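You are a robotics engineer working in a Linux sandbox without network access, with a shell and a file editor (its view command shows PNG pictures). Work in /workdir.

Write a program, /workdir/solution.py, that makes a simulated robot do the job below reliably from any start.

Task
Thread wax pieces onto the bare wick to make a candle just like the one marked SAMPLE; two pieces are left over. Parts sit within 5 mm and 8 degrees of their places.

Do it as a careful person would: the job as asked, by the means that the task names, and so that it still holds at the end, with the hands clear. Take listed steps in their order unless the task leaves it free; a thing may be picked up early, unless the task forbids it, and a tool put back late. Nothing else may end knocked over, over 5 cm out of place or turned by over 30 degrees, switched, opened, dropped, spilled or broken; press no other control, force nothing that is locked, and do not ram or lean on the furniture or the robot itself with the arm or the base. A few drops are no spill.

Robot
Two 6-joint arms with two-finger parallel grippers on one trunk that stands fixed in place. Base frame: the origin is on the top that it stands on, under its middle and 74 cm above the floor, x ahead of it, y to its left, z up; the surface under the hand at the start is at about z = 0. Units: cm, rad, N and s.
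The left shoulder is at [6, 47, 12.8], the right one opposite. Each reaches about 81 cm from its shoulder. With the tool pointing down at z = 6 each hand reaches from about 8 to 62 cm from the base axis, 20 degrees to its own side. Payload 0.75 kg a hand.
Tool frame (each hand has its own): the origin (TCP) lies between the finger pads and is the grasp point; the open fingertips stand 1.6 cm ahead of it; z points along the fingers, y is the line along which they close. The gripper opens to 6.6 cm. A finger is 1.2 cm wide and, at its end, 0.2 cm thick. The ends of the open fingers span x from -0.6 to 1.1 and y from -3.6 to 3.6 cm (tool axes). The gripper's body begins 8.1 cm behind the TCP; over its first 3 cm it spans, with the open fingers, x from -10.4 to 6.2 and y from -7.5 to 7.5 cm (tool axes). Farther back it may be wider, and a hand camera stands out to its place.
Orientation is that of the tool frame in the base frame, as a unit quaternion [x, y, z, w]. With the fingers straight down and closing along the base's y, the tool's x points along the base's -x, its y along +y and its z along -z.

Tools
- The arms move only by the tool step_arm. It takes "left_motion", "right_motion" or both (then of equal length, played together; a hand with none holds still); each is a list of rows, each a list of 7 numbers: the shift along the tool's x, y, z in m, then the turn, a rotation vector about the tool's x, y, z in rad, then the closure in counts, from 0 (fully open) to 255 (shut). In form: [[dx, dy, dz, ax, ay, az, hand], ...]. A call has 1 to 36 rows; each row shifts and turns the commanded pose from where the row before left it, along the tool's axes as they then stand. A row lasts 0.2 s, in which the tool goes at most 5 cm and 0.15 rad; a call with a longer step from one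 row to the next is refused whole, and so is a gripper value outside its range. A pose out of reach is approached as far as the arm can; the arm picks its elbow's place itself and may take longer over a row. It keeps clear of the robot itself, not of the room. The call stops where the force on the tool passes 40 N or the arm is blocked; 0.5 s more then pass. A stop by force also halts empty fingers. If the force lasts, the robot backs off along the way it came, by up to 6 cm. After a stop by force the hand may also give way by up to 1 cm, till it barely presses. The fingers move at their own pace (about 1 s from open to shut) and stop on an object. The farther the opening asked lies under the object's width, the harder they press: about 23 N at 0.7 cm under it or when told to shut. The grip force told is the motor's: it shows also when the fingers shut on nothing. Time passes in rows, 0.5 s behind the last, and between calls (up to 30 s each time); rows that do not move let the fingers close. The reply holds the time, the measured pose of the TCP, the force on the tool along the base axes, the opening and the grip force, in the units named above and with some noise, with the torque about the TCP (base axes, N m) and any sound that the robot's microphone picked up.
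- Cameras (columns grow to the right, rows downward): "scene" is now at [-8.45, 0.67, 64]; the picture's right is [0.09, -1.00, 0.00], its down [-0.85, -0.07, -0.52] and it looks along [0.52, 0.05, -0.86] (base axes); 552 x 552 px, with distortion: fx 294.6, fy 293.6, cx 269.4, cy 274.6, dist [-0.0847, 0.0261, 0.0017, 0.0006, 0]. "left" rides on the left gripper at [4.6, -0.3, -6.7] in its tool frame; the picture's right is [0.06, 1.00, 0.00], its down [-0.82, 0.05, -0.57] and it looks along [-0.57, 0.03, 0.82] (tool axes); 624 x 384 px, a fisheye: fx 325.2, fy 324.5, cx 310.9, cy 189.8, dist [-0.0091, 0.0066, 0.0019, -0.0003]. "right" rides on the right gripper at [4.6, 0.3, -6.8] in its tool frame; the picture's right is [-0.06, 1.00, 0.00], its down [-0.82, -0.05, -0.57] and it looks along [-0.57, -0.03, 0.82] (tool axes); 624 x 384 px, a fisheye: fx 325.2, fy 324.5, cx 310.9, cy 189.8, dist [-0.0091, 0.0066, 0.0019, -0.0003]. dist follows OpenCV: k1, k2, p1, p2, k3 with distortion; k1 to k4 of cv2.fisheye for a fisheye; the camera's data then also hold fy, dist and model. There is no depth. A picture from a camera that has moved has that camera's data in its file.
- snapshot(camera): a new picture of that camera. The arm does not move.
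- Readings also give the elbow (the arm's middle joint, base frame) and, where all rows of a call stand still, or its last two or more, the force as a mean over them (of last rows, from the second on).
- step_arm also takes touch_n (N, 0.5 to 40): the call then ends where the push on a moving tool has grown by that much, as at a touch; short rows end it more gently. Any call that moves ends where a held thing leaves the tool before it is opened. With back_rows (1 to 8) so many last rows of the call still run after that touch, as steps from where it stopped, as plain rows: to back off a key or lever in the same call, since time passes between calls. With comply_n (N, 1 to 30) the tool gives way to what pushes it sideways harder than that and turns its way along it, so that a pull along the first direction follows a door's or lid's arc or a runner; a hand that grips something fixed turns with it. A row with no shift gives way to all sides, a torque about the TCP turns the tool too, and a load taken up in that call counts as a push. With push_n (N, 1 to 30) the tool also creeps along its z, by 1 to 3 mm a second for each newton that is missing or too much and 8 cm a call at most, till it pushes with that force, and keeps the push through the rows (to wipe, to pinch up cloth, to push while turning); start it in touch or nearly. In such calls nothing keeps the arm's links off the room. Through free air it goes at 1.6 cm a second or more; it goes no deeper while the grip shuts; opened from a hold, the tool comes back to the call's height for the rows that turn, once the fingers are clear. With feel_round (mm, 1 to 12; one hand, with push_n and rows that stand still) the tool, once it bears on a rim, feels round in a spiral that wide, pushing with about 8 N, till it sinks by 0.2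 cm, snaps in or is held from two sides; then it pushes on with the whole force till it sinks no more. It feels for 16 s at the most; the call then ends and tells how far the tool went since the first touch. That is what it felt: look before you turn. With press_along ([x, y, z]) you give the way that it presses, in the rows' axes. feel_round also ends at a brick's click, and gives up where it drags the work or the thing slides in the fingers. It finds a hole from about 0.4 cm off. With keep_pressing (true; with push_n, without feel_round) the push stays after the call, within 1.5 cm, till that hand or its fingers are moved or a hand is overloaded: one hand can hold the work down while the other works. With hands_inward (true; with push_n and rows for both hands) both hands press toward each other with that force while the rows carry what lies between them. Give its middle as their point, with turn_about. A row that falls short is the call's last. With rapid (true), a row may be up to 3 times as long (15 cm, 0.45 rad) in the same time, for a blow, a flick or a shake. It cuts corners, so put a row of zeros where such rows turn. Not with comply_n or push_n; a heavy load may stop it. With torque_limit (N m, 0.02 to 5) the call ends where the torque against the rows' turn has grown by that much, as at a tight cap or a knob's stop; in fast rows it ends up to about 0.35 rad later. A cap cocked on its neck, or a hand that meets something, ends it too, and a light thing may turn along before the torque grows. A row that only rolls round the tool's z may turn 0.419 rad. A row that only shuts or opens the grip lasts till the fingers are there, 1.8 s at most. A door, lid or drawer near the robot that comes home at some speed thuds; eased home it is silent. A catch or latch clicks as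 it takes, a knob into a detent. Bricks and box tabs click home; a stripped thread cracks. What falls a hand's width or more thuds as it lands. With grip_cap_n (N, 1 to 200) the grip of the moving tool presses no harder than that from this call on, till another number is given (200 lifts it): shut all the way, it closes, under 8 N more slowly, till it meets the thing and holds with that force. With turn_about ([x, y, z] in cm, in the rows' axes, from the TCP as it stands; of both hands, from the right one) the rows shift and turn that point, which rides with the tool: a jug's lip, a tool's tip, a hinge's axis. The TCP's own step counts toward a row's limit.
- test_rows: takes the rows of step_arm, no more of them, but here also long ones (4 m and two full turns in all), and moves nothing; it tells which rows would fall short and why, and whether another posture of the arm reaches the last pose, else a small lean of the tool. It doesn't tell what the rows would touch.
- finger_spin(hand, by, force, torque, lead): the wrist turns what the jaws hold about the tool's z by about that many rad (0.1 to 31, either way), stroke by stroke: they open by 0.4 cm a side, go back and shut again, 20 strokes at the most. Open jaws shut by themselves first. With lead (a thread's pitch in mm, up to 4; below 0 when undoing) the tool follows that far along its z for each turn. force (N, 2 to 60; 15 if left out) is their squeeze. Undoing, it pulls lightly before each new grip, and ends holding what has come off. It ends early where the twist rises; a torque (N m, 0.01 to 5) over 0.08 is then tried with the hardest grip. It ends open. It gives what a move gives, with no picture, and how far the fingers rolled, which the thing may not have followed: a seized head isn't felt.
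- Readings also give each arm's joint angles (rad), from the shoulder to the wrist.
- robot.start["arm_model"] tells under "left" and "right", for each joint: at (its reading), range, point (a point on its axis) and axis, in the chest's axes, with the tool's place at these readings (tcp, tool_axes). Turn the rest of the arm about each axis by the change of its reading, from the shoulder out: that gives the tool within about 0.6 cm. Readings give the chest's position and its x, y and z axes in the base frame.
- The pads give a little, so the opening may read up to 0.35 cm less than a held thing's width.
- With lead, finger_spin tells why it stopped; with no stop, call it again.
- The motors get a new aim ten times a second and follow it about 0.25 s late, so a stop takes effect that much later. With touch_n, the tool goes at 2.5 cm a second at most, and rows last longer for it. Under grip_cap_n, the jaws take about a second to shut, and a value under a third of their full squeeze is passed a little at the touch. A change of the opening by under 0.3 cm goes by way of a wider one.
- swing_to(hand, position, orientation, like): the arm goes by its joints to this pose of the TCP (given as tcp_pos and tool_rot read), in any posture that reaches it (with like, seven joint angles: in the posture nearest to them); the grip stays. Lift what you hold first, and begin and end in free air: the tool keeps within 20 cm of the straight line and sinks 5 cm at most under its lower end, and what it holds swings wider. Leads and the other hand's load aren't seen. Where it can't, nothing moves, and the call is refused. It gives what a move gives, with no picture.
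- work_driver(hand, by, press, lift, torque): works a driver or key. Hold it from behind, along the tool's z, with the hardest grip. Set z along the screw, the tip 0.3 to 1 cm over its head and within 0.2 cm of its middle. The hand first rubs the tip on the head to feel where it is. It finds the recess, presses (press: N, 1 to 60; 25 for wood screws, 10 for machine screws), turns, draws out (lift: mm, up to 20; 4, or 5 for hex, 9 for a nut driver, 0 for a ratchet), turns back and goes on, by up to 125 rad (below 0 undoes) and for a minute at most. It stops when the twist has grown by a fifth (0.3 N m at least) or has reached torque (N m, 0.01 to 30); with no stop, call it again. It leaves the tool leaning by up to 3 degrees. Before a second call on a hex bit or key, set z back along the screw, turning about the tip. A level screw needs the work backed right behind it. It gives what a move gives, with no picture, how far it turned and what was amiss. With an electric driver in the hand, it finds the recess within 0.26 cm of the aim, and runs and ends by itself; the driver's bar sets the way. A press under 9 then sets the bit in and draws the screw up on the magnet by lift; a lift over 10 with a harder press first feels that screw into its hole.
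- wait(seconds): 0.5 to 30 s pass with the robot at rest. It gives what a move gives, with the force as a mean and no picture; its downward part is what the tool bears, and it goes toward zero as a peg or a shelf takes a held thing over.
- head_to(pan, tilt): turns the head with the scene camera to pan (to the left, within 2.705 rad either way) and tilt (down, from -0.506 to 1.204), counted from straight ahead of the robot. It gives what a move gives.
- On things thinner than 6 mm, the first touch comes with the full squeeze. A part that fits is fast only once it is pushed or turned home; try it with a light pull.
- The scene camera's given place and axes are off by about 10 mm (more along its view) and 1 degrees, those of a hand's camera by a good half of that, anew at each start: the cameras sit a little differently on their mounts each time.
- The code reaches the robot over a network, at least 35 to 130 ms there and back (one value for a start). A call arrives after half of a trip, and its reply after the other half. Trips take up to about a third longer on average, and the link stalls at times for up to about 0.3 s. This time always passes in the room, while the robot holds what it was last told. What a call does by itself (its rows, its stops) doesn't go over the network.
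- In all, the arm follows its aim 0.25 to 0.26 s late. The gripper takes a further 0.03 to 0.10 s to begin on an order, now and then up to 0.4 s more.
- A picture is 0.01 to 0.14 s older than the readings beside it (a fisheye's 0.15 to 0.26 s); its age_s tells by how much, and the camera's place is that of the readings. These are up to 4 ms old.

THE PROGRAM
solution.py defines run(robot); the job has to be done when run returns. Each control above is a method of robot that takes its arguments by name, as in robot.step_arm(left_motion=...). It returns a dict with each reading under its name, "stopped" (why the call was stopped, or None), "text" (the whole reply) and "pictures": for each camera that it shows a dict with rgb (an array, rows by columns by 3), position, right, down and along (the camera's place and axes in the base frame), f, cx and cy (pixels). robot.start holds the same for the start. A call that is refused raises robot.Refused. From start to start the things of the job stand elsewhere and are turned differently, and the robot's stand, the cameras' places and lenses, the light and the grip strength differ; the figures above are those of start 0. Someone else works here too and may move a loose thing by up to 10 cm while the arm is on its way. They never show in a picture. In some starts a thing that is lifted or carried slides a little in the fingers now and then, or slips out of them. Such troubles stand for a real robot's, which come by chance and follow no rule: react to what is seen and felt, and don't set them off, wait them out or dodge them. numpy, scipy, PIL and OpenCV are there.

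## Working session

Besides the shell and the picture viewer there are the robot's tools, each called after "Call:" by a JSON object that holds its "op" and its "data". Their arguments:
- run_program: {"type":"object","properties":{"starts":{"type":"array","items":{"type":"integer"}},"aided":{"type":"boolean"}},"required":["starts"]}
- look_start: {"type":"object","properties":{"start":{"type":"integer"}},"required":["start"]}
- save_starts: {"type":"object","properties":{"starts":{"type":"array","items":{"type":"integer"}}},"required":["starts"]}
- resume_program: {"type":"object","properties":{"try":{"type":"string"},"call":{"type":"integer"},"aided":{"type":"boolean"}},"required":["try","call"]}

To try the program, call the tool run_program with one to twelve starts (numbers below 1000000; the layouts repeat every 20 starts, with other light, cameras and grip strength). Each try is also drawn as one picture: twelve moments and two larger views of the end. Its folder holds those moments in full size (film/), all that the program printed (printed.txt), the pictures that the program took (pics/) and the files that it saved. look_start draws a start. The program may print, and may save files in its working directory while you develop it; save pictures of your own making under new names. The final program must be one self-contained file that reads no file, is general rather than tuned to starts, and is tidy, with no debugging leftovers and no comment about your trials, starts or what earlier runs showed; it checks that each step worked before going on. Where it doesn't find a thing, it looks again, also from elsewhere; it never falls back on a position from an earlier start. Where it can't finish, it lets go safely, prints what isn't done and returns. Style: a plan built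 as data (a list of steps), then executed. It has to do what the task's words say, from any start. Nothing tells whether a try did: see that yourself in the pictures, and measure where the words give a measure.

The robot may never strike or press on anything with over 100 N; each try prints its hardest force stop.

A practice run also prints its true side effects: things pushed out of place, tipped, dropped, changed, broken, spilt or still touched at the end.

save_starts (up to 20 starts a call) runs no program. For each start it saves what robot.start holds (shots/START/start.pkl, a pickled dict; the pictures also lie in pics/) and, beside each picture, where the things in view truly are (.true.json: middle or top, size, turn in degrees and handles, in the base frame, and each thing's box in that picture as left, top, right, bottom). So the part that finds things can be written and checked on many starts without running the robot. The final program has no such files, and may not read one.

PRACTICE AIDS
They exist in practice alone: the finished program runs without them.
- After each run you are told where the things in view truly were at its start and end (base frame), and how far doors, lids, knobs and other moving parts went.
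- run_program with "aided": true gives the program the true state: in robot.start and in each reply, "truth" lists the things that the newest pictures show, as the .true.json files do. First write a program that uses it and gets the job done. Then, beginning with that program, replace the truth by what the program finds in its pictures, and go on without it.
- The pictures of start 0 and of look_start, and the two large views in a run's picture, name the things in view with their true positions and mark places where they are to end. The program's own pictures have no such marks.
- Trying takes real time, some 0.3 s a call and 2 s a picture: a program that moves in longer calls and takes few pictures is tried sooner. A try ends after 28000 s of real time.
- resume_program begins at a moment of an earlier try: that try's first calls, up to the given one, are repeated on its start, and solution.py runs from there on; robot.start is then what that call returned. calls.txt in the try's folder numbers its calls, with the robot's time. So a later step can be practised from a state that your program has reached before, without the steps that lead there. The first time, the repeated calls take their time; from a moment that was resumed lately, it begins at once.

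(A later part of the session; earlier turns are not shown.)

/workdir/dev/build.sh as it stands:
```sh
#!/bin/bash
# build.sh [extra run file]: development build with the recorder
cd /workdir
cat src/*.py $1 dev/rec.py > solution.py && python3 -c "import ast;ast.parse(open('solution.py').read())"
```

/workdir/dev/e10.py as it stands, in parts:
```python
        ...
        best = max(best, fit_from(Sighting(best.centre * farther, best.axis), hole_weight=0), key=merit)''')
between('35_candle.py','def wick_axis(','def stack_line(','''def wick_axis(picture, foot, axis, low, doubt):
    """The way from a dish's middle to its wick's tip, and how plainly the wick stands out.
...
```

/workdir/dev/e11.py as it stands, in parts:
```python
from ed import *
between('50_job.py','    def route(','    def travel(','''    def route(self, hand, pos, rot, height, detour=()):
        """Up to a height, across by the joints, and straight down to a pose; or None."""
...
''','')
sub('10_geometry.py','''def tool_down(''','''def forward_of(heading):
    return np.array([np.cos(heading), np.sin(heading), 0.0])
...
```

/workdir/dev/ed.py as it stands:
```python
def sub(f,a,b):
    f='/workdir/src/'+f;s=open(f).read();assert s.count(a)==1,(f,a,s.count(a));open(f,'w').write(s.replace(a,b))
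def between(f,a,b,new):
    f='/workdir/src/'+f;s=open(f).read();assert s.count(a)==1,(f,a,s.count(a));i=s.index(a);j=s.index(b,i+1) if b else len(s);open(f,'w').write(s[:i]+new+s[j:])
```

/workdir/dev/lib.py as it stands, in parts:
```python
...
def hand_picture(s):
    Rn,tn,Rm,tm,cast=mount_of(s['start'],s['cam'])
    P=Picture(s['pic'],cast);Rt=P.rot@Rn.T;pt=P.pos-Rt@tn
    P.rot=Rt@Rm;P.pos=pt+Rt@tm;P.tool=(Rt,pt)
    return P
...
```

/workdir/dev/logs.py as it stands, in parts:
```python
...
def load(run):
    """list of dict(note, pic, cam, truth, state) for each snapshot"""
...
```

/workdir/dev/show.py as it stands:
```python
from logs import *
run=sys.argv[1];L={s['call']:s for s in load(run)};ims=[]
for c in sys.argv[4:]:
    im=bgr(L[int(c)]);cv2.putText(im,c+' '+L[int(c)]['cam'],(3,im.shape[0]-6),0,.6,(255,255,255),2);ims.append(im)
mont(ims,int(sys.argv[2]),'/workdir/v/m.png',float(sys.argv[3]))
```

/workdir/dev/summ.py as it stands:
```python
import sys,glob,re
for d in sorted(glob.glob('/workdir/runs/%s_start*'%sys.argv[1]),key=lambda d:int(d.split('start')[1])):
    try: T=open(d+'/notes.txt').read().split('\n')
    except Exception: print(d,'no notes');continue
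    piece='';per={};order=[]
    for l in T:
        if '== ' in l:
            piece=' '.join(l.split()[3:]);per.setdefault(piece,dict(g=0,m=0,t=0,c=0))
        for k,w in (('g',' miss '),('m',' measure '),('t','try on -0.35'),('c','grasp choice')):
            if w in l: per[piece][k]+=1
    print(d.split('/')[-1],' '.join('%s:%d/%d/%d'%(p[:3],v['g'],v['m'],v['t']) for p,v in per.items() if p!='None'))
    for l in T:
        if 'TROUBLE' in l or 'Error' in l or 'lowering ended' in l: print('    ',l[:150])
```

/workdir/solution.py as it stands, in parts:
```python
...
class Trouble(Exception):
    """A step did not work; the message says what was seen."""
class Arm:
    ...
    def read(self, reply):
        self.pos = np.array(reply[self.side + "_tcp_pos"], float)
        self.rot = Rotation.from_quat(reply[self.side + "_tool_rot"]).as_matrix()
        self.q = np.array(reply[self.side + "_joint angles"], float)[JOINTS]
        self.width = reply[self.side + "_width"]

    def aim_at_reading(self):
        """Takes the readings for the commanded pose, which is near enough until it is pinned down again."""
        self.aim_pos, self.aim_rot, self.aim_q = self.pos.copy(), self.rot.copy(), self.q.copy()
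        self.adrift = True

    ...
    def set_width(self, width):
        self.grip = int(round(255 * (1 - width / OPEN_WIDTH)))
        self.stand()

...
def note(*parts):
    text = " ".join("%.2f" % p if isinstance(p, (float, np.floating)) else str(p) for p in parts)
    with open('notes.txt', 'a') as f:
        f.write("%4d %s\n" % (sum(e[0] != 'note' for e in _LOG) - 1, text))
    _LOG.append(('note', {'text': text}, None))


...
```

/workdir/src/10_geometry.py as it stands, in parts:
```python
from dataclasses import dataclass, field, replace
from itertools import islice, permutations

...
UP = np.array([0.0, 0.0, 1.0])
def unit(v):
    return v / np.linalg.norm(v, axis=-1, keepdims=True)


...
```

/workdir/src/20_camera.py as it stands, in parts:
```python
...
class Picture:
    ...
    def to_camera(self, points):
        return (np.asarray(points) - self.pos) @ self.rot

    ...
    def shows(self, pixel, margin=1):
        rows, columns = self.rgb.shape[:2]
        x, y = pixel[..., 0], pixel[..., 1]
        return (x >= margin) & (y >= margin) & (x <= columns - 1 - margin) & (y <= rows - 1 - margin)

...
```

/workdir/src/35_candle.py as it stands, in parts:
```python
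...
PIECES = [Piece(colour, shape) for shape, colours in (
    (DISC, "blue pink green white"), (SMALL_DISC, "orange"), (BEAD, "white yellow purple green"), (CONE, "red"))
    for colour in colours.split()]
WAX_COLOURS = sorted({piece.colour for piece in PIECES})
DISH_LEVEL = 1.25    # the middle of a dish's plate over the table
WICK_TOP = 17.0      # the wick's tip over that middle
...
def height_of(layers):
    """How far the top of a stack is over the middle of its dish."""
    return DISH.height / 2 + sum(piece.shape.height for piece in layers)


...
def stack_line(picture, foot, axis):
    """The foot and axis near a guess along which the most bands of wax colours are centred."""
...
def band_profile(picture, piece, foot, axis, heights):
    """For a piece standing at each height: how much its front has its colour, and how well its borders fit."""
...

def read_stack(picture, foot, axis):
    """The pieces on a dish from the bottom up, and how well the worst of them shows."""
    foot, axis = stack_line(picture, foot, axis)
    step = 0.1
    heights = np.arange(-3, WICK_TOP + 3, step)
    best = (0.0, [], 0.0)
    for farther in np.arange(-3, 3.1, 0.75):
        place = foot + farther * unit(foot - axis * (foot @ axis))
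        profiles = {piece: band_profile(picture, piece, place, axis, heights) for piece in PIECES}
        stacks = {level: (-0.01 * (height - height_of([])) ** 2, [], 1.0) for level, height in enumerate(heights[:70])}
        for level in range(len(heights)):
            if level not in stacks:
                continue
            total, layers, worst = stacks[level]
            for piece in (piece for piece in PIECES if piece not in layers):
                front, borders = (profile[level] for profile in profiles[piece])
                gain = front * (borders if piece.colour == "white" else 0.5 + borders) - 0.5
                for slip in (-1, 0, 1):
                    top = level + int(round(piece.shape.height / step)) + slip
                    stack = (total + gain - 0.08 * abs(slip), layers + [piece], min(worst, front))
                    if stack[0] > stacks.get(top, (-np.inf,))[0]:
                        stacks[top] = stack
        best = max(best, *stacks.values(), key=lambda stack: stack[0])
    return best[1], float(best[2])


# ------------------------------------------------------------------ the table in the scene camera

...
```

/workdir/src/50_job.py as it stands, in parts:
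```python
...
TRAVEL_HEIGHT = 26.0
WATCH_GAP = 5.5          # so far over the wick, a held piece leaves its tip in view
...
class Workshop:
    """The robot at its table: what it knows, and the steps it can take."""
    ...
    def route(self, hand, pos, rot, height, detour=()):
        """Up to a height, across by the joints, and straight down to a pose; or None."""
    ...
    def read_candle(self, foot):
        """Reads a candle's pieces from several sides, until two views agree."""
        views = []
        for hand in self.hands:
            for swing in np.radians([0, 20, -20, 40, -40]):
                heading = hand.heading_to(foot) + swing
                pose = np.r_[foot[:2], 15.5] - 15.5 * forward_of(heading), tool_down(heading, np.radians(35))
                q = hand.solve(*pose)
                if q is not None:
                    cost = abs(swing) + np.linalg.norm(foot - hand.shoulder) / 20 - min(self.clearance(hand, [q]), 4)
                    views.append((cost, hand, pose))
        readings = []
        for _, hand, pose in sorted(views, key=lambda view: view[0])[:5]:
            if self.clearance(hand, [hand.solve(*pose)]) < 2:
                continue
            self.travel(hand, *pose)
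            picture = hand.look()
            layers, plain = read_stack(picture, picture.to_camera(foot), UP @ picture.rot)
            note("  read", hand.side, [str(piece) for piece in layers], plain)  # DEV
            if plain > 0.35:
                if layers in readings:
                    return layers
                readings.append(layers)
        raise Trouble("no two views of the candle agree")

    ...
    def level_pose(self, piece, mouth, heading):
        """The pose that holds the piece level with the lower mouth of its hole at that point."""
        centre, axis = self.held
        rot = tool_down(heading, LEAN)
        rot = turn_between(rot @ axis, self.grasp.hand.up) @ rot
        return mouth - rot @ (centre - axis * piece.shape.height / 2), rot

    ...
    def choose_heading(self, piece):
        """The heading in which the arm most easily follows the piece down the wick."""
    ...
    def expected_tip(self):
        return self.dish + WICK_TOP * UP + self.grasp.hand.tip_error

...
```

```bash
cd /workdir/dev; python3 summ.py 021 | cut -c1-150; grep -h "  read\|TROUBLE" ../runs/021_start124/notes.txt | cut -c1-170; grep -h "plates" ../runs/021_*/notes.txt | awk '{print $3, $4}' | sort -k2 -n -r | head -5 | tr '\n' ';'; echo; grep -h "plates" ../runs/021_*/notes.txt | awk '{print $3}' | sort -n | head -20 | tr '\n' ' '; echo; grep -h "  read" ../runs/0{19,20,21}_*/notes.txt | grep -v "\['blue disc', 'white bead', 'pink disc', 'yellow bead', 'green disc', 'purple bead', 'orange small disc', 'red cone'\]" | wc -l;  grep -h "  read" ../runs/0{19,20,21}_*/notes.txt | wc -l;  grep "  read" ../runs/0{19,20,21}_*/notes.txt | grep -v "\['blue disc', 'white bead', 'pink disc', 'yellow bead', 'green disc', 'purple bead', 'orange small disc', 'red cone'\]"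 | cut -c1-200; python3 show.py 021_start124 2 0.9 $(grep -h "  read" ../runs/021_start124/notes.txt | awk '{print $1}' | tail -4)
```

```text
021_start120 blu:1/5/1 whi:1/4/1 pin:1/4/1 yel:1/4/1 gre:1/4/1 pur:1/4/1 ora:2/5/1 red:1/4/1
       34 TROUBLE reach_round the blue disc is not where it was
021_start123 blu:1/4/1 whi:1/4/1 pin:1/4/1 yel:1/5/1 gre:1/5/1 pur:1/6/1 ora:1/5/1 red:1/4/1
      190 TROUBLE reach_round the green disc is not where it was
021_start124 blu:1/4/1 whi:1/5/1 pin:1/5/1 yel:1/5/1 gre:1/4/1 pur:2/4/1 ora:1/4/1 red:1/4/1
      349 TROUBLE check_candle the candle reads pink disc, yellow bead, green disc, purple bead, orange small disc, red cone
021_start125 blu:1/4/1 whi:1/6/1 pin:1/4/1 yel:1/4/1 gre:1/4/1 pur:1/6/1 ora:1/5/1 red:1/5/1
021_start126 blu:1/5/1 whi:1/5/1 pin:1/4/1 yel:1/4/1 gre:1/4/1 pur:1/5/1 ora:1/4/1 red:1/4/1
021_start127 blu:1/5/1 whi:1/5/1 pin:1/4/1 yel:1/6/1 gre:1/5/1 pur:1/4/1 ora:1/6/1 red:1/6/1
021_start128 blu:1/4/1 whi:1/4/1 pin:1/4/1 yel:1/4/1 gre:1/4/1 pur:1/4/1 ora:1/4/1 red:1/4/1
021_start129 blu:1/5/1 whi:1/4/1 pin:1/4/1 yel:2/6/1 gre:2/5/1 pur:1/5/1 ora:1/5/1 red:1/4/1
      250 TROUBLE reach_round the purple bead is not where it was
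021_start130 blu:1/4/1 whi:1/4/1 pin:1/4/1 yel:1/5/1 gre:1/4/1 pur:1/5/1 ora:1/4/1 red:1/4/1
021_start131 blu:1/4/1 whi:1/5/1 pin:1/4/1 yel:2/6/1 gre:1/5/1 pur:1/4/1 ora:1/4/1 red:1/4/1
       69 TROUBLE reach_round the white bead is not where it was
021_start132 blu:1/5/1 whi:1/4/1 pin:1/4/1 yel:1/4/1 gre:1/7/1 pur:1/4/1 ora:1/4/1 red:1/4/1
      154 TROUBLE reach_round the yellow bead is not where it was
021_start133 blu:2/5/1 whi:1/4/1 pin:1/4/1 yel:2/4/1 gre:1/4/1 pur:1/4/1 ora:1/4/1 red:2/4/1
      156 TROUBLE reach_round the yellow bead is not where it was
      289 TROUBLE reach_round the orange small disc has moved
  23   read right ['blue disc', 'white bead', 'pink disc', 'yellow bead', 'green disc', 'purple bead', 'orange small disc', 'red cone'] 0.88
  25   read right ['blue disc', 'white bead', 'pink disc', 'yellow bead', 'green disc', 'purple bead', 'orange small disc', 'red cone'] 0.87
 345   read left ['pink disc', 'yellow bead', 'green disc', 'purple bead', 'orange small disc', 'red cone'] 0.50
 347   read right ['blue disc', 'white bead', 'pink disc', 'yellow bead', 'green disc', 'purple bead', 'orange small disc', 'red cone'] 0.79
 349   read left ['pink disc', 'yellow bead', 'green disc', 'purple bead', 'orange small disc', 'red cone'] 0.57
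 349 TROUBLE check_candle the candle reads pink disc, yellow bead, green disc, purple bead, orange small disc, red cone
 353   read left ['blue disc', 'white bead', 'pink disc', 'yellow bead', 'green disc', 'purple bead', 'orange small disc', 'red cone'] 0.47
 355   read right ['blue disc', 'white bead', 'pink disc', 'yellow bead', 'green disc', 'purple bead', 'orange small disc', 'red cone'] 0.81
243 0.11;305 0.07;175 0.07;136 0.03;139 0.01;
123 123 124 124 125 125 125 126 126 126 127 127 127 127 128 128 129 129 129 129 
7
150
../runs/019_start102/notes.txt: 321   read right ['blue disc', 'white bead', 'pink disc', 'yellow bead', 'green disc', 'purple bead', 'orange small disc', 'red cone', 'white disc'] 0.78
../runs/019_start103/notes.txt: 358   read right ['blue disc', 'white bead', 'pink disc', 'yellow bead', 'green disc', 'purple bead', 'orange small disc', 'red cone', 'white disc'] 0.75
../runs/019_start113/notes.txt: 344   read right ['pink disc', 'yellow bead', 'green disc', 'purple bead', 'orange small disc', 'red cone'] 0.72
../runs/020_start117/notes.txt: 341   read left ['pink disc', 'yellow bead', 'green disc', 'purple bead', 'orange small disc', 'red cone'] 0.50
../runs/021_start124/notes.txt: 345   read left ['pink disc', 'yellow bead', 'green disc', 'purple bead', 'orange small disc', 'red cone'] 0.50
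../runs/021_start124/notes.txt: 349   read left ['pink disc', 'yellow bead', 'green disc', 'purple bead', 'orange small disc', 'red cone'] 0.57
../runs/021_start129/notes.txt: 381   read left ['blue disc', 'white bead', 'pink disc', 'yellow bead', 'green bead', 'purple bead', 'orange small disc', 'red cone'] 0.11
```

View /workdir/v/m.png

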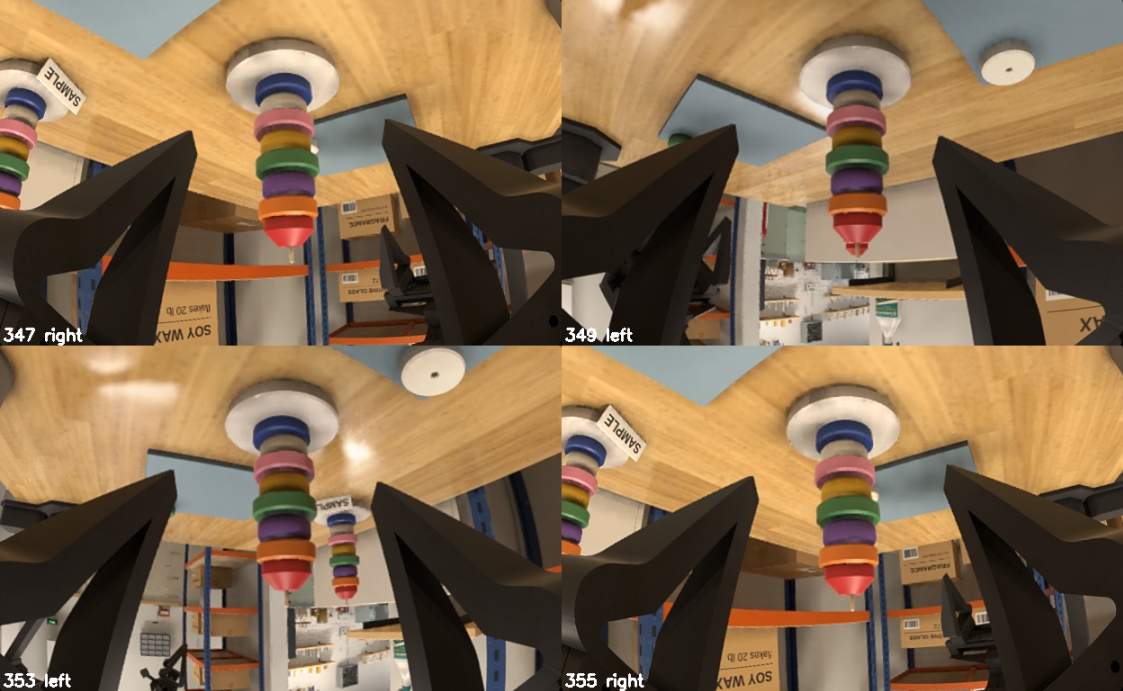

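```bash
cd /workdir/dev; python3 - <<'E'
from ed import *
between('35_candle.py','def read_stack(','# ------------------------------------------------------------------ the table in the scene','''def read_stack(picture, foot, axis):
    """The pieces of a whole candle from the bottom up, and how well the worst of them shows."""
    foot, axis = stack_line(picture, foot, axis)
    step = 0.1
    heights = np.arange(-3, WICK_TOP + 3, step)
    best = (0.0, [], 0.0)
    for farther in np.arange(-3, 3.1, 0.75):
        place = foot + farther * unit(foot - axis * (foot @ axis))
        profiles = {piece: band_profile(picture, piece, place, axis, heights) for piece in PIECES}
        stacks = {level: (-0.01 * (height - height_of([])) ** 2, [], 1.0) for level, height in enumerate(heights[:70])}
        for _ in range(len(PIECES) - LEFT_OVER):
            lower, stacks = stacks, {}
            for (level, (total, layers, worst)), piece, slip in product(lower.items(), PIECES, (-1, 0, 1)):
                top = level + int(round(piece.shape.height / step)) + slip
                if piece in layers or top >= len(heights):
                    continue
                front, borders = (profile[level] for profile in profiles[piece])
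                gain = front * (borders if piece.colour == "white" else 0.5 + borders) - 0.08 * abs(slip)
                if top not in stacks or total + gain > stacks[top][0]:
                    stacks[top] = total + gain, layers + [piece], min(worst, front)
        best = max([best, *stacks.values()], key=lambda stack: stack[0])
    return best[1], float(best[2])


''')
sub('35_candle.py','WAX_COLOURS = sorted','LEFT_OVER = 2\nWAX_COLOURS = sorted')
sub('10_geometry.py','import islice, permutations','import islice, permutations, product')
E
cat > ev_read.py <<'E'
from logs import *; from lib import *
from multiprocessing import Pool
import time
GOOD=['blue disc', 'white bead', 'pink disc', 'yellow bead', 'green disc', 'purple bead', 'orange small disc', 'red cone']
def one(run):
    cv2.setNumThreads(1);out=[]
    try: L=load(run)
    except Exception: return []
    for s in L:
        if any(t.startswith('read ') for t in s['after']):
            P=hand_picture(s);Rt,pt=P.tool;f=unit(Rt[:,2]*[1,1,0]);foot=np.r_[(pt+15.5*f)[:2],DISH_LEVEL]
            t=time.time();layers,plain=read_stack(P,P.to_camera(foot),UP@P.rot)
            out.append((run,s['call'],[str(p) for p in layers],plain,time.time()-t))
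    return out
runs=[d.split('/')[-1] for pat in sys.argv[1:] for d in sorted(glob.glob('/workdir/runs/%s_start*'%pat))]
with Pool(2) as p: D=sum(p.map(one,runs),[])
print(len(D),'time',np.mean([d[4] for d in D]),np.percentile([d[3] for d in D],[0,2,5,10,50]))
for d in D:
    if d[2]!=GOOD or d[3]<0.4: print(d[0],d[1],'ok' if d[2]==GOOD else d[2],round(d[3],2))
E
python3 ev_read.py 018 019 020 021
```

```text
173 time 0.5688322858314294 [0.14 0.41 0.47 0.5  0.78]
018_start6 19 ['blue disc', 'white bead', 'pink disc', 'yellow bead', 'green bead', 'purple bead', 'orange small disc', 'red cone'] 0.5
019_start108 347 ok 0.39
019_start110 334 ok 0.38
021_start129 381 ['blue disc', 'white bead', 'pink disc', 'yellow bead', 'green bead', 'purple bead', 'orange small disc', 'red cone'] 0.14
```

```bash
cd /workdir/dev; python3 show.py 018_start6 1 1.0 19; cp ../v/m.png ../v/a.png; python3 show.py 021_start129 1 1.0 381; python3 -c "
import cv2,numpy as np
cv2.imwrite('/workdir/v/m.png',np.hstack([cv2.imread('/workdir/v/a.png'),cv2.imread('/workdir/v/m.png')]))"; grep "  read" ../runs/018_start6/notes.txt | head -3
```

```text
  17   read right ['blue disc', 'white bead', 'pink disc', 'yellow bead', 'green disc', 'purple bead', 'orange small disc', 'red cone'] 0.86
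  19   read right ['blue disc', 'white bead', 'pink disc', 'yellow bead', 'green bead', 'purple bead', 'orange small disc', 'red cone'] 0.50
  21   read right ['blue disc', 'white bead', 'pink disc', 'yellow bead', 'green disc', 'purple bead', 'orange small disc', 'red cone'] 0.84
```

View /workdir/v/m.png

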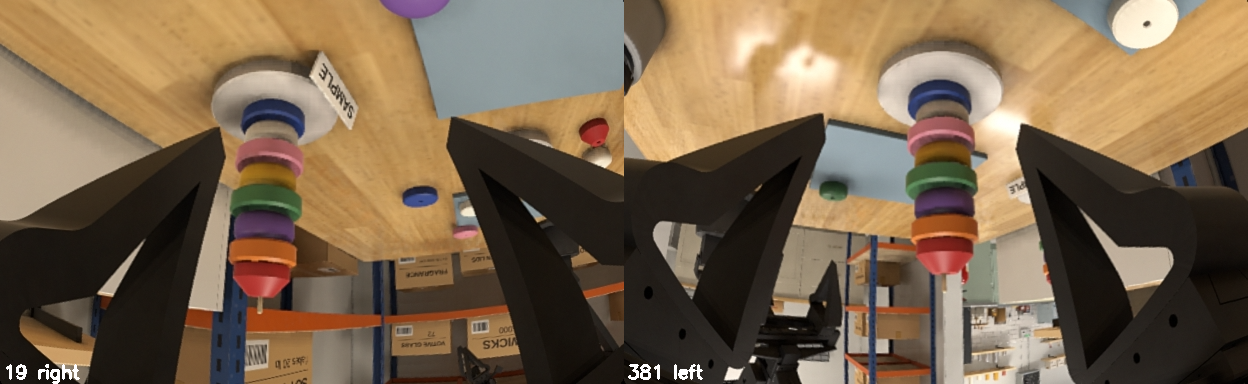

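```bash
cd /workdir/dev; python3 - <<'E'
from ed import *
sub('50_job.py','''        readings = []
        for _, hand, pose in sorted(views, key=lambda view: view[0])[:5]:''','''        votes = Counter()
        for _, hand, pose in sorted(views, key=lambda view: view[0]):''')
sub('50_job.py','''            if plain > 0.35:
                if layers in readings:
                    return layers
                readings.append(layers)
        raise Trouble("no two views of the candle agree")''','''            votes[tuple(layers)] += plain * (plain > 0.25)
            if votes[tuple(layers)] > 1.2:
                return layers
        raise Trouble("the views of the candle do not agree")''')
sub('50_job.py','until two views agree.','until enough views agree; a plain one counts for more.')
sub('10_geometry.py','from dataclasses','from collections import Counter\nfrom dataclasses')
E
cat > inj_drop.py <<'E'


_carry, _dropped = Workshop.carry, set()


def carry(self, piece):
    if (id(self), piece) in _dropped:
        return _carry(self, piece)
    _dropped.add((id(self), piece))
    hand = self.grasp.hand
    rng = np.random.default_rng(int(abs(hand.pos[0]) * 1e4))
    self.heading, self.tip = self.choose_heading(piece), self.expected_tip()
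    self.over_wick, self.carries = True, self.carries + 1
    path = self.route(hand, *self.level_pose(piece, self.tip + WATCH_GAP * UP, self.heading), TRAVEL_HEIGHT)
    k = int(rng.integers(1, len(path)))
    rows = hand.rows(path[:k + 2][:36])
    for row in rows[-2:]:
        row[-1] = 0
    reply = self.robot.step_arm(**{hand.side + "_motion": rows})
    hand.read(reply)
    hand.aim_at_reading()
    hand.set_width(0)
    note("INJECT drop", piece, k, len(path), hand.pos)
    raise Trouble("injected")


Workshop.carry = carry
_execute_print = print
def print(*a):
    if 'injected' not in str(a): _execute_print(*a)
E
cp ../solution.py ../solution_021.py; ./build.sh dev/inj_drop.py
```

```text
(no output)
```

Call:
{"op": "run_program", "data": {"starts": [0,3,6,9,12,17], "aided": true}}

```text
start 0: the program ran to its end; ended at 1150 s after 741 calls; force stops 0; side effects: none; picture: runs/022_start0/film.png
truly, at the start (base frame, cm): wick dish middle [29.4, 5.2, 8.9], turned -70.0 degrees; blue wax disc middle [10.4, 2.3, 0.8], turned 93.0 degrees; white wax bead middle [29.8, 32.2, 2.0], turned -168.0 degrees; pink wax disc middle [43.9, 35.1, 0.8], turned -52.0 degrees; yellow wax bead middle [35.3, -34.9, 1.1], turned 77.0 degrees; green wax disc middle [11.4, 28.7, 0.8], turned 158.0 degrees; purple wax bead middle [26.2, -34.1, 1.1], turned -161.0 degrees; orange wax disc middle [31.3, -9.1, 1.7], turned 10.0 degrees; red wax cone middle [23.6, 42.1, 1.1], turned 152.0 degrees; white wax disc middle [30.5, 19.0, 1.7], turned -96.0 degrees; wax board middle [24.8, 26.1, 0.5], turned -96.0 degrees; colour board middle [26.5, -16.0, 0.5], turned -90.0 degrees; sample candle middle [48.0, -8.0, 8.9], turned -72.0 degrees; green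 wax bead middle [20.1, -22.4, 2.0], turned -90.0 degrees
truly, at the end (base frame, cm): wick dish middle [29.4, 5.1, 8.9], turned -70.0 degrees; blue wax disc middle [29.3, 5.1, 2.5], turned 118.0 degrees; white wax bead middle [29.3, 5.0, 4.4], turned -160.0 degrees; pink wax disc middle [29.4, 5.0, 6.2], turned -127.0 degrees; yellow wax bead middle [29.3, 5.1, 8.1], turned -151.0 degrees; green wax disc middle [29.4, 5.0, 9.9], turned 69.0 degrees; purple wax bead middle [29.4, 5.1, 11.8], turned -95.0 degrees; orange wax disc middle [29.4, 5.1, 13.6], turned 12.0 degrees; red wax cone middle [29.4, 5.1, 15.5], turned -144.0 degrees; wax board middle [24.8, 26.1, 0.5], turned -96.0 degrees; green wax bead middle [20.1, -22.4, 2.0], turned -90.0 degrees; white wax disc middle [30.5, 19.0, 1.7], turned -96.0 degrees; colour board middle [26.5, -16.0, 0.5], turned -90.0 degrees; sample candle middle [48.0, -8.0, 8.9], turned -72.0 degrees
thread: the watching camera does not find the blue disc
thread: the watching camera does not find the blue disc
carry: the purple bead sits askew in the fingers
The candle matches the sample.

start 3: the program ran to its end; ended at 1381 s after 777 calls; force stops 0; side effects: none; picture: runs/022_start3/film.png
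truly, at the start (base frame, cm): wick dish middle [31.1, -6.1, 8.9], turned 57.0 degrees; blue wax disc middle [9.7, -24.8, 0.8], turned 54.0 degrees; white wax bead middle [44.0, -2.3, 1.1], turned -120.0 degrees; pink wax disc middle [48.0, 18.5, 0.8], turned 122.0 degrees; yellow wax bead middle [17.9, -7.7, 1.1], turned -97.0 degrees; green wax disc middle [5.6, 21.2, 0.8], turned 39.0 degrees; purple wax bead middle [28.3, -19.2, 2.0], turned 154.0 degrees; orange wax disc middle [9.2, 1.5, 0.8], turned 79.0 degrees; red wax cone middle [5.2, 30.0, 1.1], turned 180.0 degrees; white wax disc middle [32.4, 8.9, 1.7], turned -91.0 degrees; wax board middle [26.1, 15.4, 0.5], turned -91.0 degrees; colour board middle [25.6, -26.6, 0.5], turned -94.0 degrees; sample candle middle [49.8, -21.0, 8.9], turned -106.0 degrees; green wax bead middle [18.7, -32.6, 2.0], turned -94.0 degrees
truly, at the end (base frame, cm): wick dish middle [31.1, -6.1, 8.9], turned 57.0 degrees; blue wax disc middle [31.1, -6.0, 2.5], turned 93.0 degrees; white wax bead middle [31.2, -6.0, 4.4], turned -109.0 degrees; pink wax disc middle [31.2, -6.2, 6.2], turned 71.0 degrees; yellow wax bead middle [31.1, -6.0, 8.1], turned -85.0 degrees; green wax disc middle [31.1, -6.1, 9.9], turned 101.0 degrees; purple wax bead middle [31.1, -6.1, 11.8], turned 146.0 degrees; orange wax disc middle [31.1, -6.1, 13.6], turned 173.0 degrees; red wax cone middle [31.1, -6.0, 15.5], turned -8.0 degrees; green wax bead middle [18.7, -32.6, 2.0], turned -94.0 degrees; colour board middle [25.5, -26.6, 0.5], turned -94.0 degrees; sample candle middle [49.8, -21.0, 8.9], turned -106.0 degrees; wax board middle [26.1, 15.4, 0.5], turned -91.0 degrees; white wax disc middle [32.4, 8.9, 1.7], turned -91.0 degrees
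reach_round: the white bead has moved
reach_round: the fingers do not get round the red cone
reach_round: the fingers do not get round the red cone
reach_round: the fingers do not get round the red cone
thread: the red cone is not between the fingers
thread: the red cone is not between the fingers
carry: the red cone sits askew in the fingers
carry: the red cone sits askew in the fingers
The candle matches the sample.

start 6: the program ran to its end; ended at 953 s after 604 calls; force stops 0; side effects: none; picture: runs/022_start6/film.png
truly, at the start (base frame, cm): wick dish middle [23.2, 0.0, 8.9], turned -119.0 degrees; blue wax disc middle [36.4, 8.4, 0.8], turned -75.0 degrees; white wax bead middle [9.1, 4.8, 1.1], turned 150.0 degrees; pink wax disc middle [29.9, 30.1, 1.7], turned -38.0 degrees; yellow wax bead middle [26.2, -36.9, 1.1], turned -174.0 degrees; green wax disc middle [3.8, 25.8, 0.8], turned -131.0 degrees; purple wax bead middle [30.6, -26.9, 2.0], turned -175.0 degrees; orange wax disc middle [6.9, -14.4, 0.8], turned 166.0 degrees; red wax cone middle [12.2, -2.8, 1.1], turned 2.0 degrees; sample candle middle [44.1, -18.6, 8.9], turned -90.0 degrees; green wax bead middle [15.1, -27.4, 2.0], turned -90.0 degrees; colour board middle [21.5, -21.0, 0.5], turned -90.0 degrees; wax board middle [21.5, 21.0, 0.5], turned -90.0 degrees; white wax disc middle [27.9, 14.6, 1.7], turned -90.0 degrees
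truly, at the end (base frame, cm): wick dish middle [23.2, 0.0, 8.9], turned -119.0 degrees; blue wax disc middle [23.3, 0.0, 2.5], turned -90.0 degrees; white wax bead middle [23.2, 0.0, 4.4], turned 165.0 degrees; pink wax disc middle [23.2, 0.0, 6.2], turned 46.0 degrees; yellow wax bead middle [23.2, 0.0, 8.1], turned -47.0 degrees; green wax disc middle [23.2, 0.0, 9.9], turned -86.0 degrees; purple wax bead middle [23.1, 0.0, 11.8], turned 54.0 degrees; orange wax disc middle [23.1, 0.0, 13.6], turned 133.0 degrees; red wax cone middle [23.2, 0.0, 15.5], turned 23.0 degrees; green wax bead middle [15.1, -27.4, 2.0], turned -90.0 degrees; sample candle middle [44.1, -18.6, 8.9], turned -90.0 degrees; wax board middle [21.5, 21.0, 0.5], turned -90.0 degrees; colour board middle [21.5, -21.0, 0.5], turned -90.0 degrees; white wax disc middle [27.9, 14.7, 1.7], turned -90.0 degrees
reach_round: the white bead is not where it was
The candle matches the sample.

start 9: the program ran to its end; ended at 974 s after 613 calls; force stops 0; side effects: none; picture: runs/022_start9/film.png
truly, at the start (base frame, cm): wick dish middle [29.8, -1.4, 8.9], turned -112.0 degrees; blue wax disc middle [28.4, 14.3, 1.7], turned 173.0 degrees; white wax bead middle [15.2, 28.9, 1.1], turned 102.0 degrees; pink wax disc middle [48.3, 15.8, 0.8], turned 65.0 degrees; yellow wax bead middle [35.7, -24.6, 2.0], turned 147.0 degrees; green wax disc middle [7.4, 20.5, 0.8], turned -147.0 degrees; purple wax bead middle [27.0, -36.9, 1.1], turned 51.0 degrees; orange wax disc middle [42.8, -20.8, 1.3], turned 2.0 degrees; red wax cone middle [15.3, 0.6, 1.1], turned 105.0 degrees; white wax disc middle [37.9, 14.6, 1.7], turned -90.0 degrees; wax board middle [31.5,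 21.0, 0.5], turned -90.0 degrees; green wax bead middle [25.1, -27.4, 2.0], turned -90.0 degrees; colour board middle [31.5, -21.0, 0.5], turned -90.0 degrees; sample candle middle [56.0, -15.0, 8.9], turned -96.0 degrees
truly, at the end (base frame, cm): wick dish middle [29.8, -1.3, 8.9], turned -112.0 degrees; blue wax disc middle [29.7, -1.3, 2.5], turned 130.0 degrees; white wax bead middle [29.8, -1.2, 4.4], turned -158.0 degrees; pink wax disc middle [29.9, -1.4, 6.2], turned 77.0 degrees; yellow wax bead middle [29.9, -1.3, 8.1], turned 132.0 degrees; green wax disc middle [29.8, -1.2, 9.9], turned -165.0 degrees; purple wax bead middle [29.9, -1.3, 11.8], turned 65.0 degrees; orange wax disc middle [29.9, -1.3, 13.6], turned 3.0 degrees; red wax cone middle [29.9, -1.3, 15.5], turned 87.0 degrees; green wax bead middle [25.1, -27.4, 2.0], turned -90.0 degrees; colour board middle [31.5, -21.0, 0.5], turned -90.0 degrees; wax board middle [31.5, 21.0, 0.5], turned -90.0 degrees; white wax disc middle [37.9, 14.6, 1.7], turned -90.0 degrees; sample candle middle [56.0, -15.0, 8.9], turned -96.0 degrees
The candle matches the sample.

start 12: the program ran to its end; ended at 1049 s after 642 calls; force stops 0; side effects: none; picture: runs/022_start12/film.png
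truly, at the start (base frame, cm): wick dish middle [24.2, 0.7, 8.9], turned 36.0 degrees; blue wax disc middle [42.9, -28.6, 0.8], turned -178.0 degrees; white wax bead middle [10.7, 11.3, 1.7], turned 142.0 degrees; pink wax disc middle [-4.1, 24.7, 0.8], turned 28.0 degrees; yellow wax bead middle [30.7, -22.4, 2.0], turned 69.0 degrees; green wax disc middle [27.7, 22.3, 1.7], turned -54.0 degrees; purple wax bead middle [23.5, -15.1, 2.0], turned -179.0 degrees; orange wax disc middle [-1.1, -11.3, 0.8], turned -37.0 degrees; red wax cone middle [39.4, 6.7, 1.1], turned -10.0 degrees; white wax disc middle [27.9, 14.6, 1.7], turned -90.0 degrees; sample candle middle [43.7, -7.5, 8.9], turned -76.0 degrees; colour board middle [21.5, -21.0, 0.5], turned -90.0 degrees; wax board middle [21.5, 21.0, 0.5], turned -90.0 degrees; green wax bead middle [15.1, -27.4, 2.0], turned -90.0 degrees
truly, at the end (base frame, cm): wick dish middle [24.2, 0.7, 8.9], turned 36.0 degrees; blue wax disc middle [24.3, 0.7, 2.5], turned -124.0 degrees; white wax bead middle [24.3, 0.7, 4.4], turned 11.0 degrees; pink wax disc middle [24.2, 0.5, 6.2], turned 11.0 degrees; yellow wax bead middle [24.3, 0.6, 8.1], turned 125.0 degrees; green wax disc middle [24.2, 0.6, 9.9], turned 20.0 degrees; purple wax bead middle [24.3, 0.6, 11.8], turned 75.0 degrees; orange wax disc middle [24.3, 0.6, 13.6], turned -85.0 degrees; red wax cone middle [24.3, 0.6, 15.5], turned 15.0 degrees; green wax bead middle [15.0, -27.8, 2.0], turned -90.0 degrees; colour board middle [21.4, -21.4, 0.5], turned -90.0 degrees; wax board middle [21.5, 21.0, 0.5], turned -90.0 degrees; white wax disc middle [27.9, 14.5, 1.7], turned -90.0 degrees; sample candle middle [43.7, -7.5, 8.9], turned -76.0 degrees
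The candle matches the sample.

start 17: the program ran to its end; ended at 115 s after 65 calls; force stops 0; side effects: none; picture: runs/022_start17/film.png
truly, at the start (base frame, cm): wick dish middle [33.3, -0.3, 8.9], turned -30.0 degrees; blue wax disc middle [46.6, 4.3, 0.8], turned 34.0 degrees; white wax bead middle [28.0, -15.8, 2.0], turned 171.0 degrees; pink wax disc middle [14.9, 7.7, 0.8], turned -72.0 degrees; yellow wax bead middle [38.6, -14.2, 2.0], turned -14.0 degrees; green wax disc middle [28.3, 16.4, 1.7], turned 41.0 degrees; purple wax bead middle [32.4, -38.3, 1.1], turned 100.0 degrees; orange wax disc middle [40.1, -35.6, 0.8], turned 50.0 degrees; red wax cone middle [46.9, 26.0, 1.1], turned -97.0 degrees; colour board middle [31.5, -21.0, 0.5], turned -90.0 degrees; white wax disc middle [38.6, 15.9, 1.7], turned -90.0 degrees; green wax bead middle [25.1, -27.4, 2.0], turned -90.0 degrees; sample candle middle [53.9, -11.2, 8.9], turned -76.0 degrees; wax board middle [32.2, 22.3, 0.5], turned -90.0 degrees
truly, at the end (base frame, cm): wick dish middle [33.3, -0.3, 8.9], turned -30.0 degrees; blue wax disc middle [36.5, -0.1, 2.6], turned 30.0 degrees; white wax bead middle [28.0, -15.8, 2.0], turned 171.0 degrees; pink wax disc middle [14.9, 7.7, 0.8], turned -72.0 degrees; yellow wax bead middle [38.6, -14.2, 2.0], turned -14.0 degrees; green wax disc middle [28.3, 16.4, 1.7], turned 41.0 degrees; purple wax bead middle [32.4, -38.3, 1.1], turned 100.0 degrees; orange wax disc middle [40.1, -35.6, 0.8], turned 50.0 degrees; red wax cone middle [46.9, 26.0, 1.1], turned -97.0 degrees; green wax bead middle [25.1, -27.4, 2.0], turned -90.0 degrees; wax board middle [32.2, 22.3, 0.5], turned -90.0 degrees; colour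 board middle [31.5, -21.0, 0.5], turned -90.0 degrees; white wax disc middle [38.6, 15.9, 1.7], turned -90.0 degrees; sample candle middle [53.9, -11.2, 8.9], turned -76.0 degrees
approach: no hand gets at the blue disc
approach: no hand gets at the blue disc
approach: no hand gets at the blue disc
approach: no hand gets at the blue disc
approach: no hand gets at the blue disc
approach: no hand gets at the blue disc
approach: no hand gets at the blue disc
approach: no hand gets at the blue disc
approach: no hand gets at the blue disc
Not done: still to be threaded are the blue disc, the white bead, the pink disc, the yellow bead, the green disc, the purple bead, the orange small disc, the red cone.
```

```bash
cd /workdir/dev; ls ../src; tail -3 ../solution.py; grep -h "INJECT\|TROUBLE" ../runs/022_start17/notes.txt | cut -c1-140 | head -4; grep -A12 "INJECT" ../runs/022_start17/notes.txt | cut -c1-200; echo; grep -B6 -A3 "TROUBLE thread" ../runs/022_start0/notes.txt | cut -c1-220 | head -40
```

```text
10_geometry.py
20_camera.py
30_solids.py
35_candle.py
40_arm.py
50_job.py
60_plan.py
        import resource
        note("peak MB", resource.getrusage(resource.RUSAGE_SELF).ru_maxrss // 1024, "cpu", _time.process_time())
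        open('log.00', 'wb').write(_pickle.dumps(_LOG))
  42 INJECT drop blue disc 11 14 [33.05  0.03 24.12]
  42 TROUBLE carry injected
  57 TROUBLE approach no hand gets at the blue disc
  58 TROUBLE approach no hand gets at the blue disc
  42 INJECT drop blue disc 11 14 [33.05  0.03 24.12]
  42 TROUBLE carry injected
  42 == get_clear blue disc
  44   travel left [32. 42. 28.] gap 6.62 1
  45   before pin left [-0.13  0.21  0.09]
  46   pinned left [-0.08  0.15 -0.33] [-8.  1.  7.  7.  1. -9.]
  46 == find blue disc
  47 dishes [ 53.47 -10.54   1.25] [33.56  0.74  1.25]
  47 survey ['blue disc [38.  1.]', 'green disc [28. 18.]', 'green bead [ 25. -27.]', 'orange small disc [ 40. -35.]', 'pink disc [14.  9.]', 'purple bead [ 32. -38.]', 'red cone [47. 28.]', 'white di
  47   travel left [25.87 13.63 29.  ] gap 17.39 1
  49   plate 0.82 0.77
  49   top 0.74 0.92 [2.7  0.35 0.66]
  49   travel left [28.22 14.77 29.  ] gap 17.33 1

 128   held 0.97 0.92 0.00 [ 0.39 -0.02  1.34] [-0.92 -0.01  0.4 ] 5.24
 129   measure 1.00 0.88 1.00 wick 0.55 0.24 rough [ 0.69 -4.53 -2.47] aside [-0.09 -0.13] gap 0.51 tilt -0.29 creep [ 0.08  0.04 -0.03] tip [27.95  4.16 15.08]
 130   come down 0 [ 0.01 -0.12  0.07] lag [ -4.   1. -22. -10.  12.   5.] [-1  1 -1 -1  1  1]
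 131   come down 1 [ 0.03 -0.   -0.06] lag [ -5.  -3. -18. -12.   7.   6.] [-1  1 -1 -1  1  1]
 132   held 0.94 0.92 0.00 [ 0.38 -0.02  1.35] [-0.92 -0.01  0.4 ] 5.24
 133   measure 0.40 0.74 0.00 wick 0.53 0.25 rough [-1.65 -1.97  0.4 ] aside [-1.73 -1.58] gap 0.65 tilt 0.11 creep [ 0.02  0.07 -0.05] tip [29.65  5.77 14.97]
 133 TROUBLE thread the watching camera does not find the blue disc
 133 == get_clear blue disc
 134   travel left [32. 42. 28.] gap 16.23 1
 135   travel right [ 32. -42.  28.] gap 3.73 1
--
 144   come down 0 [-0.05 -0.03  0.23] lag [ -5.  -2. -21.  -2.  10.   7.] [-1  1 -1 -1  1  1]
 145   held 0.95 0.91 0.00 [ 0.39 -0.03  1.35] [-0.92 -0.01  0.4 ] 5.24
 146   measure 1.00 0.92 0.47 wick 0.61 0.64 rough [ 2.35 -2.21  2.73] aside [ 1.95 -1.  ] gap 3.36 tilt 0.10 creep [ 0.06  0.03 -0.13] tip [27.26  6.84 17.25]
 147   come down 0 [-0.05  0.04 -0.04] lag [ -8.  -2. -20. -10.  13.  10.] [-1  1 -1 -1  1  1]
 148   held 0.93 0.90 0.00 [ 0.39 -0.03  1.35] [-0.92 -0.01  0.4 ] 5.24
 149   measure 0.20 0.38 1.00 wick 0.58 0.95 rough [-3.74  2.58  3.23] aside [-4.05  3.22] gap 3.63 tilt -0.11 creep [ 0.07  0.01 -0.02] tip [31.27  3.63 15.19]
 149 TROUBLE thread the watching camera does not find the blue disc
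 149 == get_clear blue disc
 150   travel left [32. 42. 28.] gap 12.17 1
 151   travel right [ 32. -42.  28.] gap 3.99 1
```

```bash
cd /workdir/dev; n=$(grep -n "INJECT drop red" ../runs/022_start3/notes.txt | cut -d: -f1); sed -n "$n,\$p" ../runs/022_start3/notes.txt | grep -v "travel\|survey\|dishes\|come down\|== get\|== find\| over \|plates\|pinned\|before pin\| plate \| dish " | cut -c1-130 | awk '!(/ piece / && prev ~ / piece /){print} {prev=$0}' | head -90
```

```text
 541 INJECT drop red cone 29 32 [31.41 -5.6  24.86]
 541 TROUBLE carry injected
 548   top 0.45 0.00 [-0.06  0.02 -0.06]
 550   top 0.44 0.00 [ 0.01  0.06 -0.06]
 553   top 0.38 0.00 [-0.06 -0.15 -0.18]
 555   top 0.43 0.00 [-0.06 -0.18 -0.19]
 556 == approach red cone
 556   grasp choice left cost 3.85 swing 30.00 lean 37.00
 559   piece 1.00 0.86 1.00 [26.61 -2.08  0.72] [ 0.47  0.   -0.88]
 559   grasp choice left cost 18.16 swing 105.00 lean 193.83
 562   piece 0.68 0.83 1.00 [26.1  -1.81  1.22] [ 0.44  0.04 -0.9 ]
 562 == reach_round red cone
 565   piece 0.90 0.83 1.00 [26.07 -2.02  1.11] [ 0.45 -0.01 -0.89]
 582 TROUBLE reach_round the fingers do not get round the red cone
 584 == approach red cone
 584   grasp choice left cost 3.85 swing 30.00 lean 37.00
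 587   piece 1.00 0.87 1.00 [26.64 -2.04  0.66] [ 0.48 -0.   -0.88]
 587   grasp choice left cost 20.25 swing 105.00 lean 202.70
 590   piece 0.54 0.77 1.00 [26.25 -1.92  1.3 ] [ 0.49  0.02 -0.87]
 590 == reach_round red cone
 593   piece 0.89 0.87 1.00 [26.48 -2.19  1.22] [ 0.52 -0.06 -0.85]
 606 TROUBLE reach_round the fingers do not get round the red cone
 608 == approach red cone
 608   grasp choice left cost 3.85 swing 30.00 lean 37.00
 611   piece 1.00 0.87 1.00 [26.62 -2.06  0.68] [ 0.46 -0.01 -0.89]
 611   grasp choice left cost 21.72 swing 105.00 lean 204.08
 614   piece 0.56 0.84 1.00 [26.32 -1.9   1.26] [ 0.45  0.02 -0.89]
 614 == reach_round red cone
 617   piece 0.89 0.87 1.00 [26.49 -2.19  1.18] [ 0.52 -0.06 -0.85]
 632 TROUBLE reach_round the fingers do not get round the red cone
 634 == approach red cone
 634   grasp choice left cost 3.84 swing 30.00 lean 37.00
 637   piece 0.96 0.86 0.00 [26.13 -1.72  1.81] [-0.41  0.08  0.91]
 637   grasp choice left cost 5.46 swing 30.00 lean 28.00
 640   piece 0.95 0.83 0.00 [26.74 -1.97  2.29] [-0.51  0.08  0.86]
 640 == reach_round red cone
 643   piece 0.80 0.83 0.00 [26.38 -2.15  2.48] [-0.45  0.09  0.89]
 652   miss 0.19 0.16 0.04
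 652 == take red cone
 655   held 0.58 0.81 0.58 [0.39 0.1  0.64] [-0.45  0.09 -0.89] 3.87
 655 == carry red cone
 655   heading 4 depth 3.50 fall 0.30 view [1.5 7.9]
 656 == thread red cone
 660   held 0.59 0.34 0.00 [0.44 0.08 0.57] [-0.47  0.09 -0.88] 3.87
 660 TROUBLE thread the red cone is not between the fingers
 664   held 0.61 0.83 0.00 [0.44 0.08 0.56] [-0.47  0.08 -0.88] 3.87
 664   heading 5 depth 3.50 fall 0.30 view [1.4 7.5]
 665 == carry red cone
 665   heading 5 depth 3.50 fall 0.30 view [1.4 7.5]
 666 == thread red cone
 670   held 0.58 0.36 0.00 [0.44 0.08 0.56] [-0.47  0.08 -0.88] 3.87
 670 TROUBLE thread the red cone is not between the fingers
 674   held 0.59 0.83 0.00 [0.45 0.07 0.55] [-0.47  0.08 -0.88] 3.87
 674   heading 5 depth 3.50 fall 0.30 view [1.4 7.4]
 676   put down 15 slope 0.01 [17.9  -0.16  2.09]
 681 == approach red cone
 681   grasp choice left cost 2.50 swing -30.00 lean 28.00
 684   piece 1.00 0.87 1.00 [17.23 -0.32  0.1 ] [ 0.    0.05 -1.  ]
 684   grasp choice left cost 9.62 swing 0.00 lean -131.47
 687   piece 0.98 0.77 1.00 [16.93 -1.26  0.72] [-0.    0.02 -1.  ]
 687 == reach_round red cone
 690   piece 1.00 0.74 0.00 [17.24 -1.58  0.98] [ 0.   -0.02 -1.  ]
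 694   miss -0.25 -0.13 0.17
 694 == take red cone
 697   held 0.67 0.72 0.00 [ 0.54 -0.01  0.45] [ 0.83 -0.04  0.56] 3.71
 697 == carry red cone
 697   heading 0 depth 3.50 fall 0.30 view None
 697 TROUBLE carry the red cone sits askew in the fingers
 700   held 0.72 0.75 0.00 [ 0.5  -0.04  0.45] [ 0.77 -0.02  0.64] 3.68
 700   heading 0 depth 3.50 fall 0.30 view None
 702   put down 15 slope 126.22 [18.18 -0.5   2.26]
 707 == approach red cone
 707   grasp choice left cost 2.52 swing -30.00 lean 28.00
 710   piece 0.97 0.84 0.00 [16.47 -0.55  0.29] [ 0.12  0.75 -0.65]
 710   grasp choice left cost 8.29 swing -15.00 lean -84.50
 713   piece 1.00 0.76 0.55 [16.04 -1.54  1.08] [ 0.1   0.73 -0.67]
 713 == reach_round red cone
 716   piece 1.00 0.75 0.00 [16.38 -1.36  1.28] [ 0.12  0.72 -0.68]
 720   miss 0.23 0.06 -0.02
 720 == take red cone
 723   held 0.90 0.77 1.00 [0.36 0.01 0.59] [ 1.   -0.01 -0.05] 3.85
 723 == carry red cone
 723   heading 0 depth 3.50 fall 0.30 view None
 723 TROUBLE carry the red cone sits askew in the fingers
 726   held 0.88 0.87 1.00 [0.35 0.02 0.63] [ 1.   -0.01 -0.07] 3.85
 726   heading 0 depth 3.50 fall 0.30 view None
 728   put down 15 slope 68.52 [15.4  -0.34  3.06]
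 734 == approach red cone
 734   grasp choice left cost 2.54 swing -30.00 lean 28.00
 737   piece 1.00 0.88 1.00 [16.02 -1.93  0.06] [-0.01 -0.07  1.  ]
```

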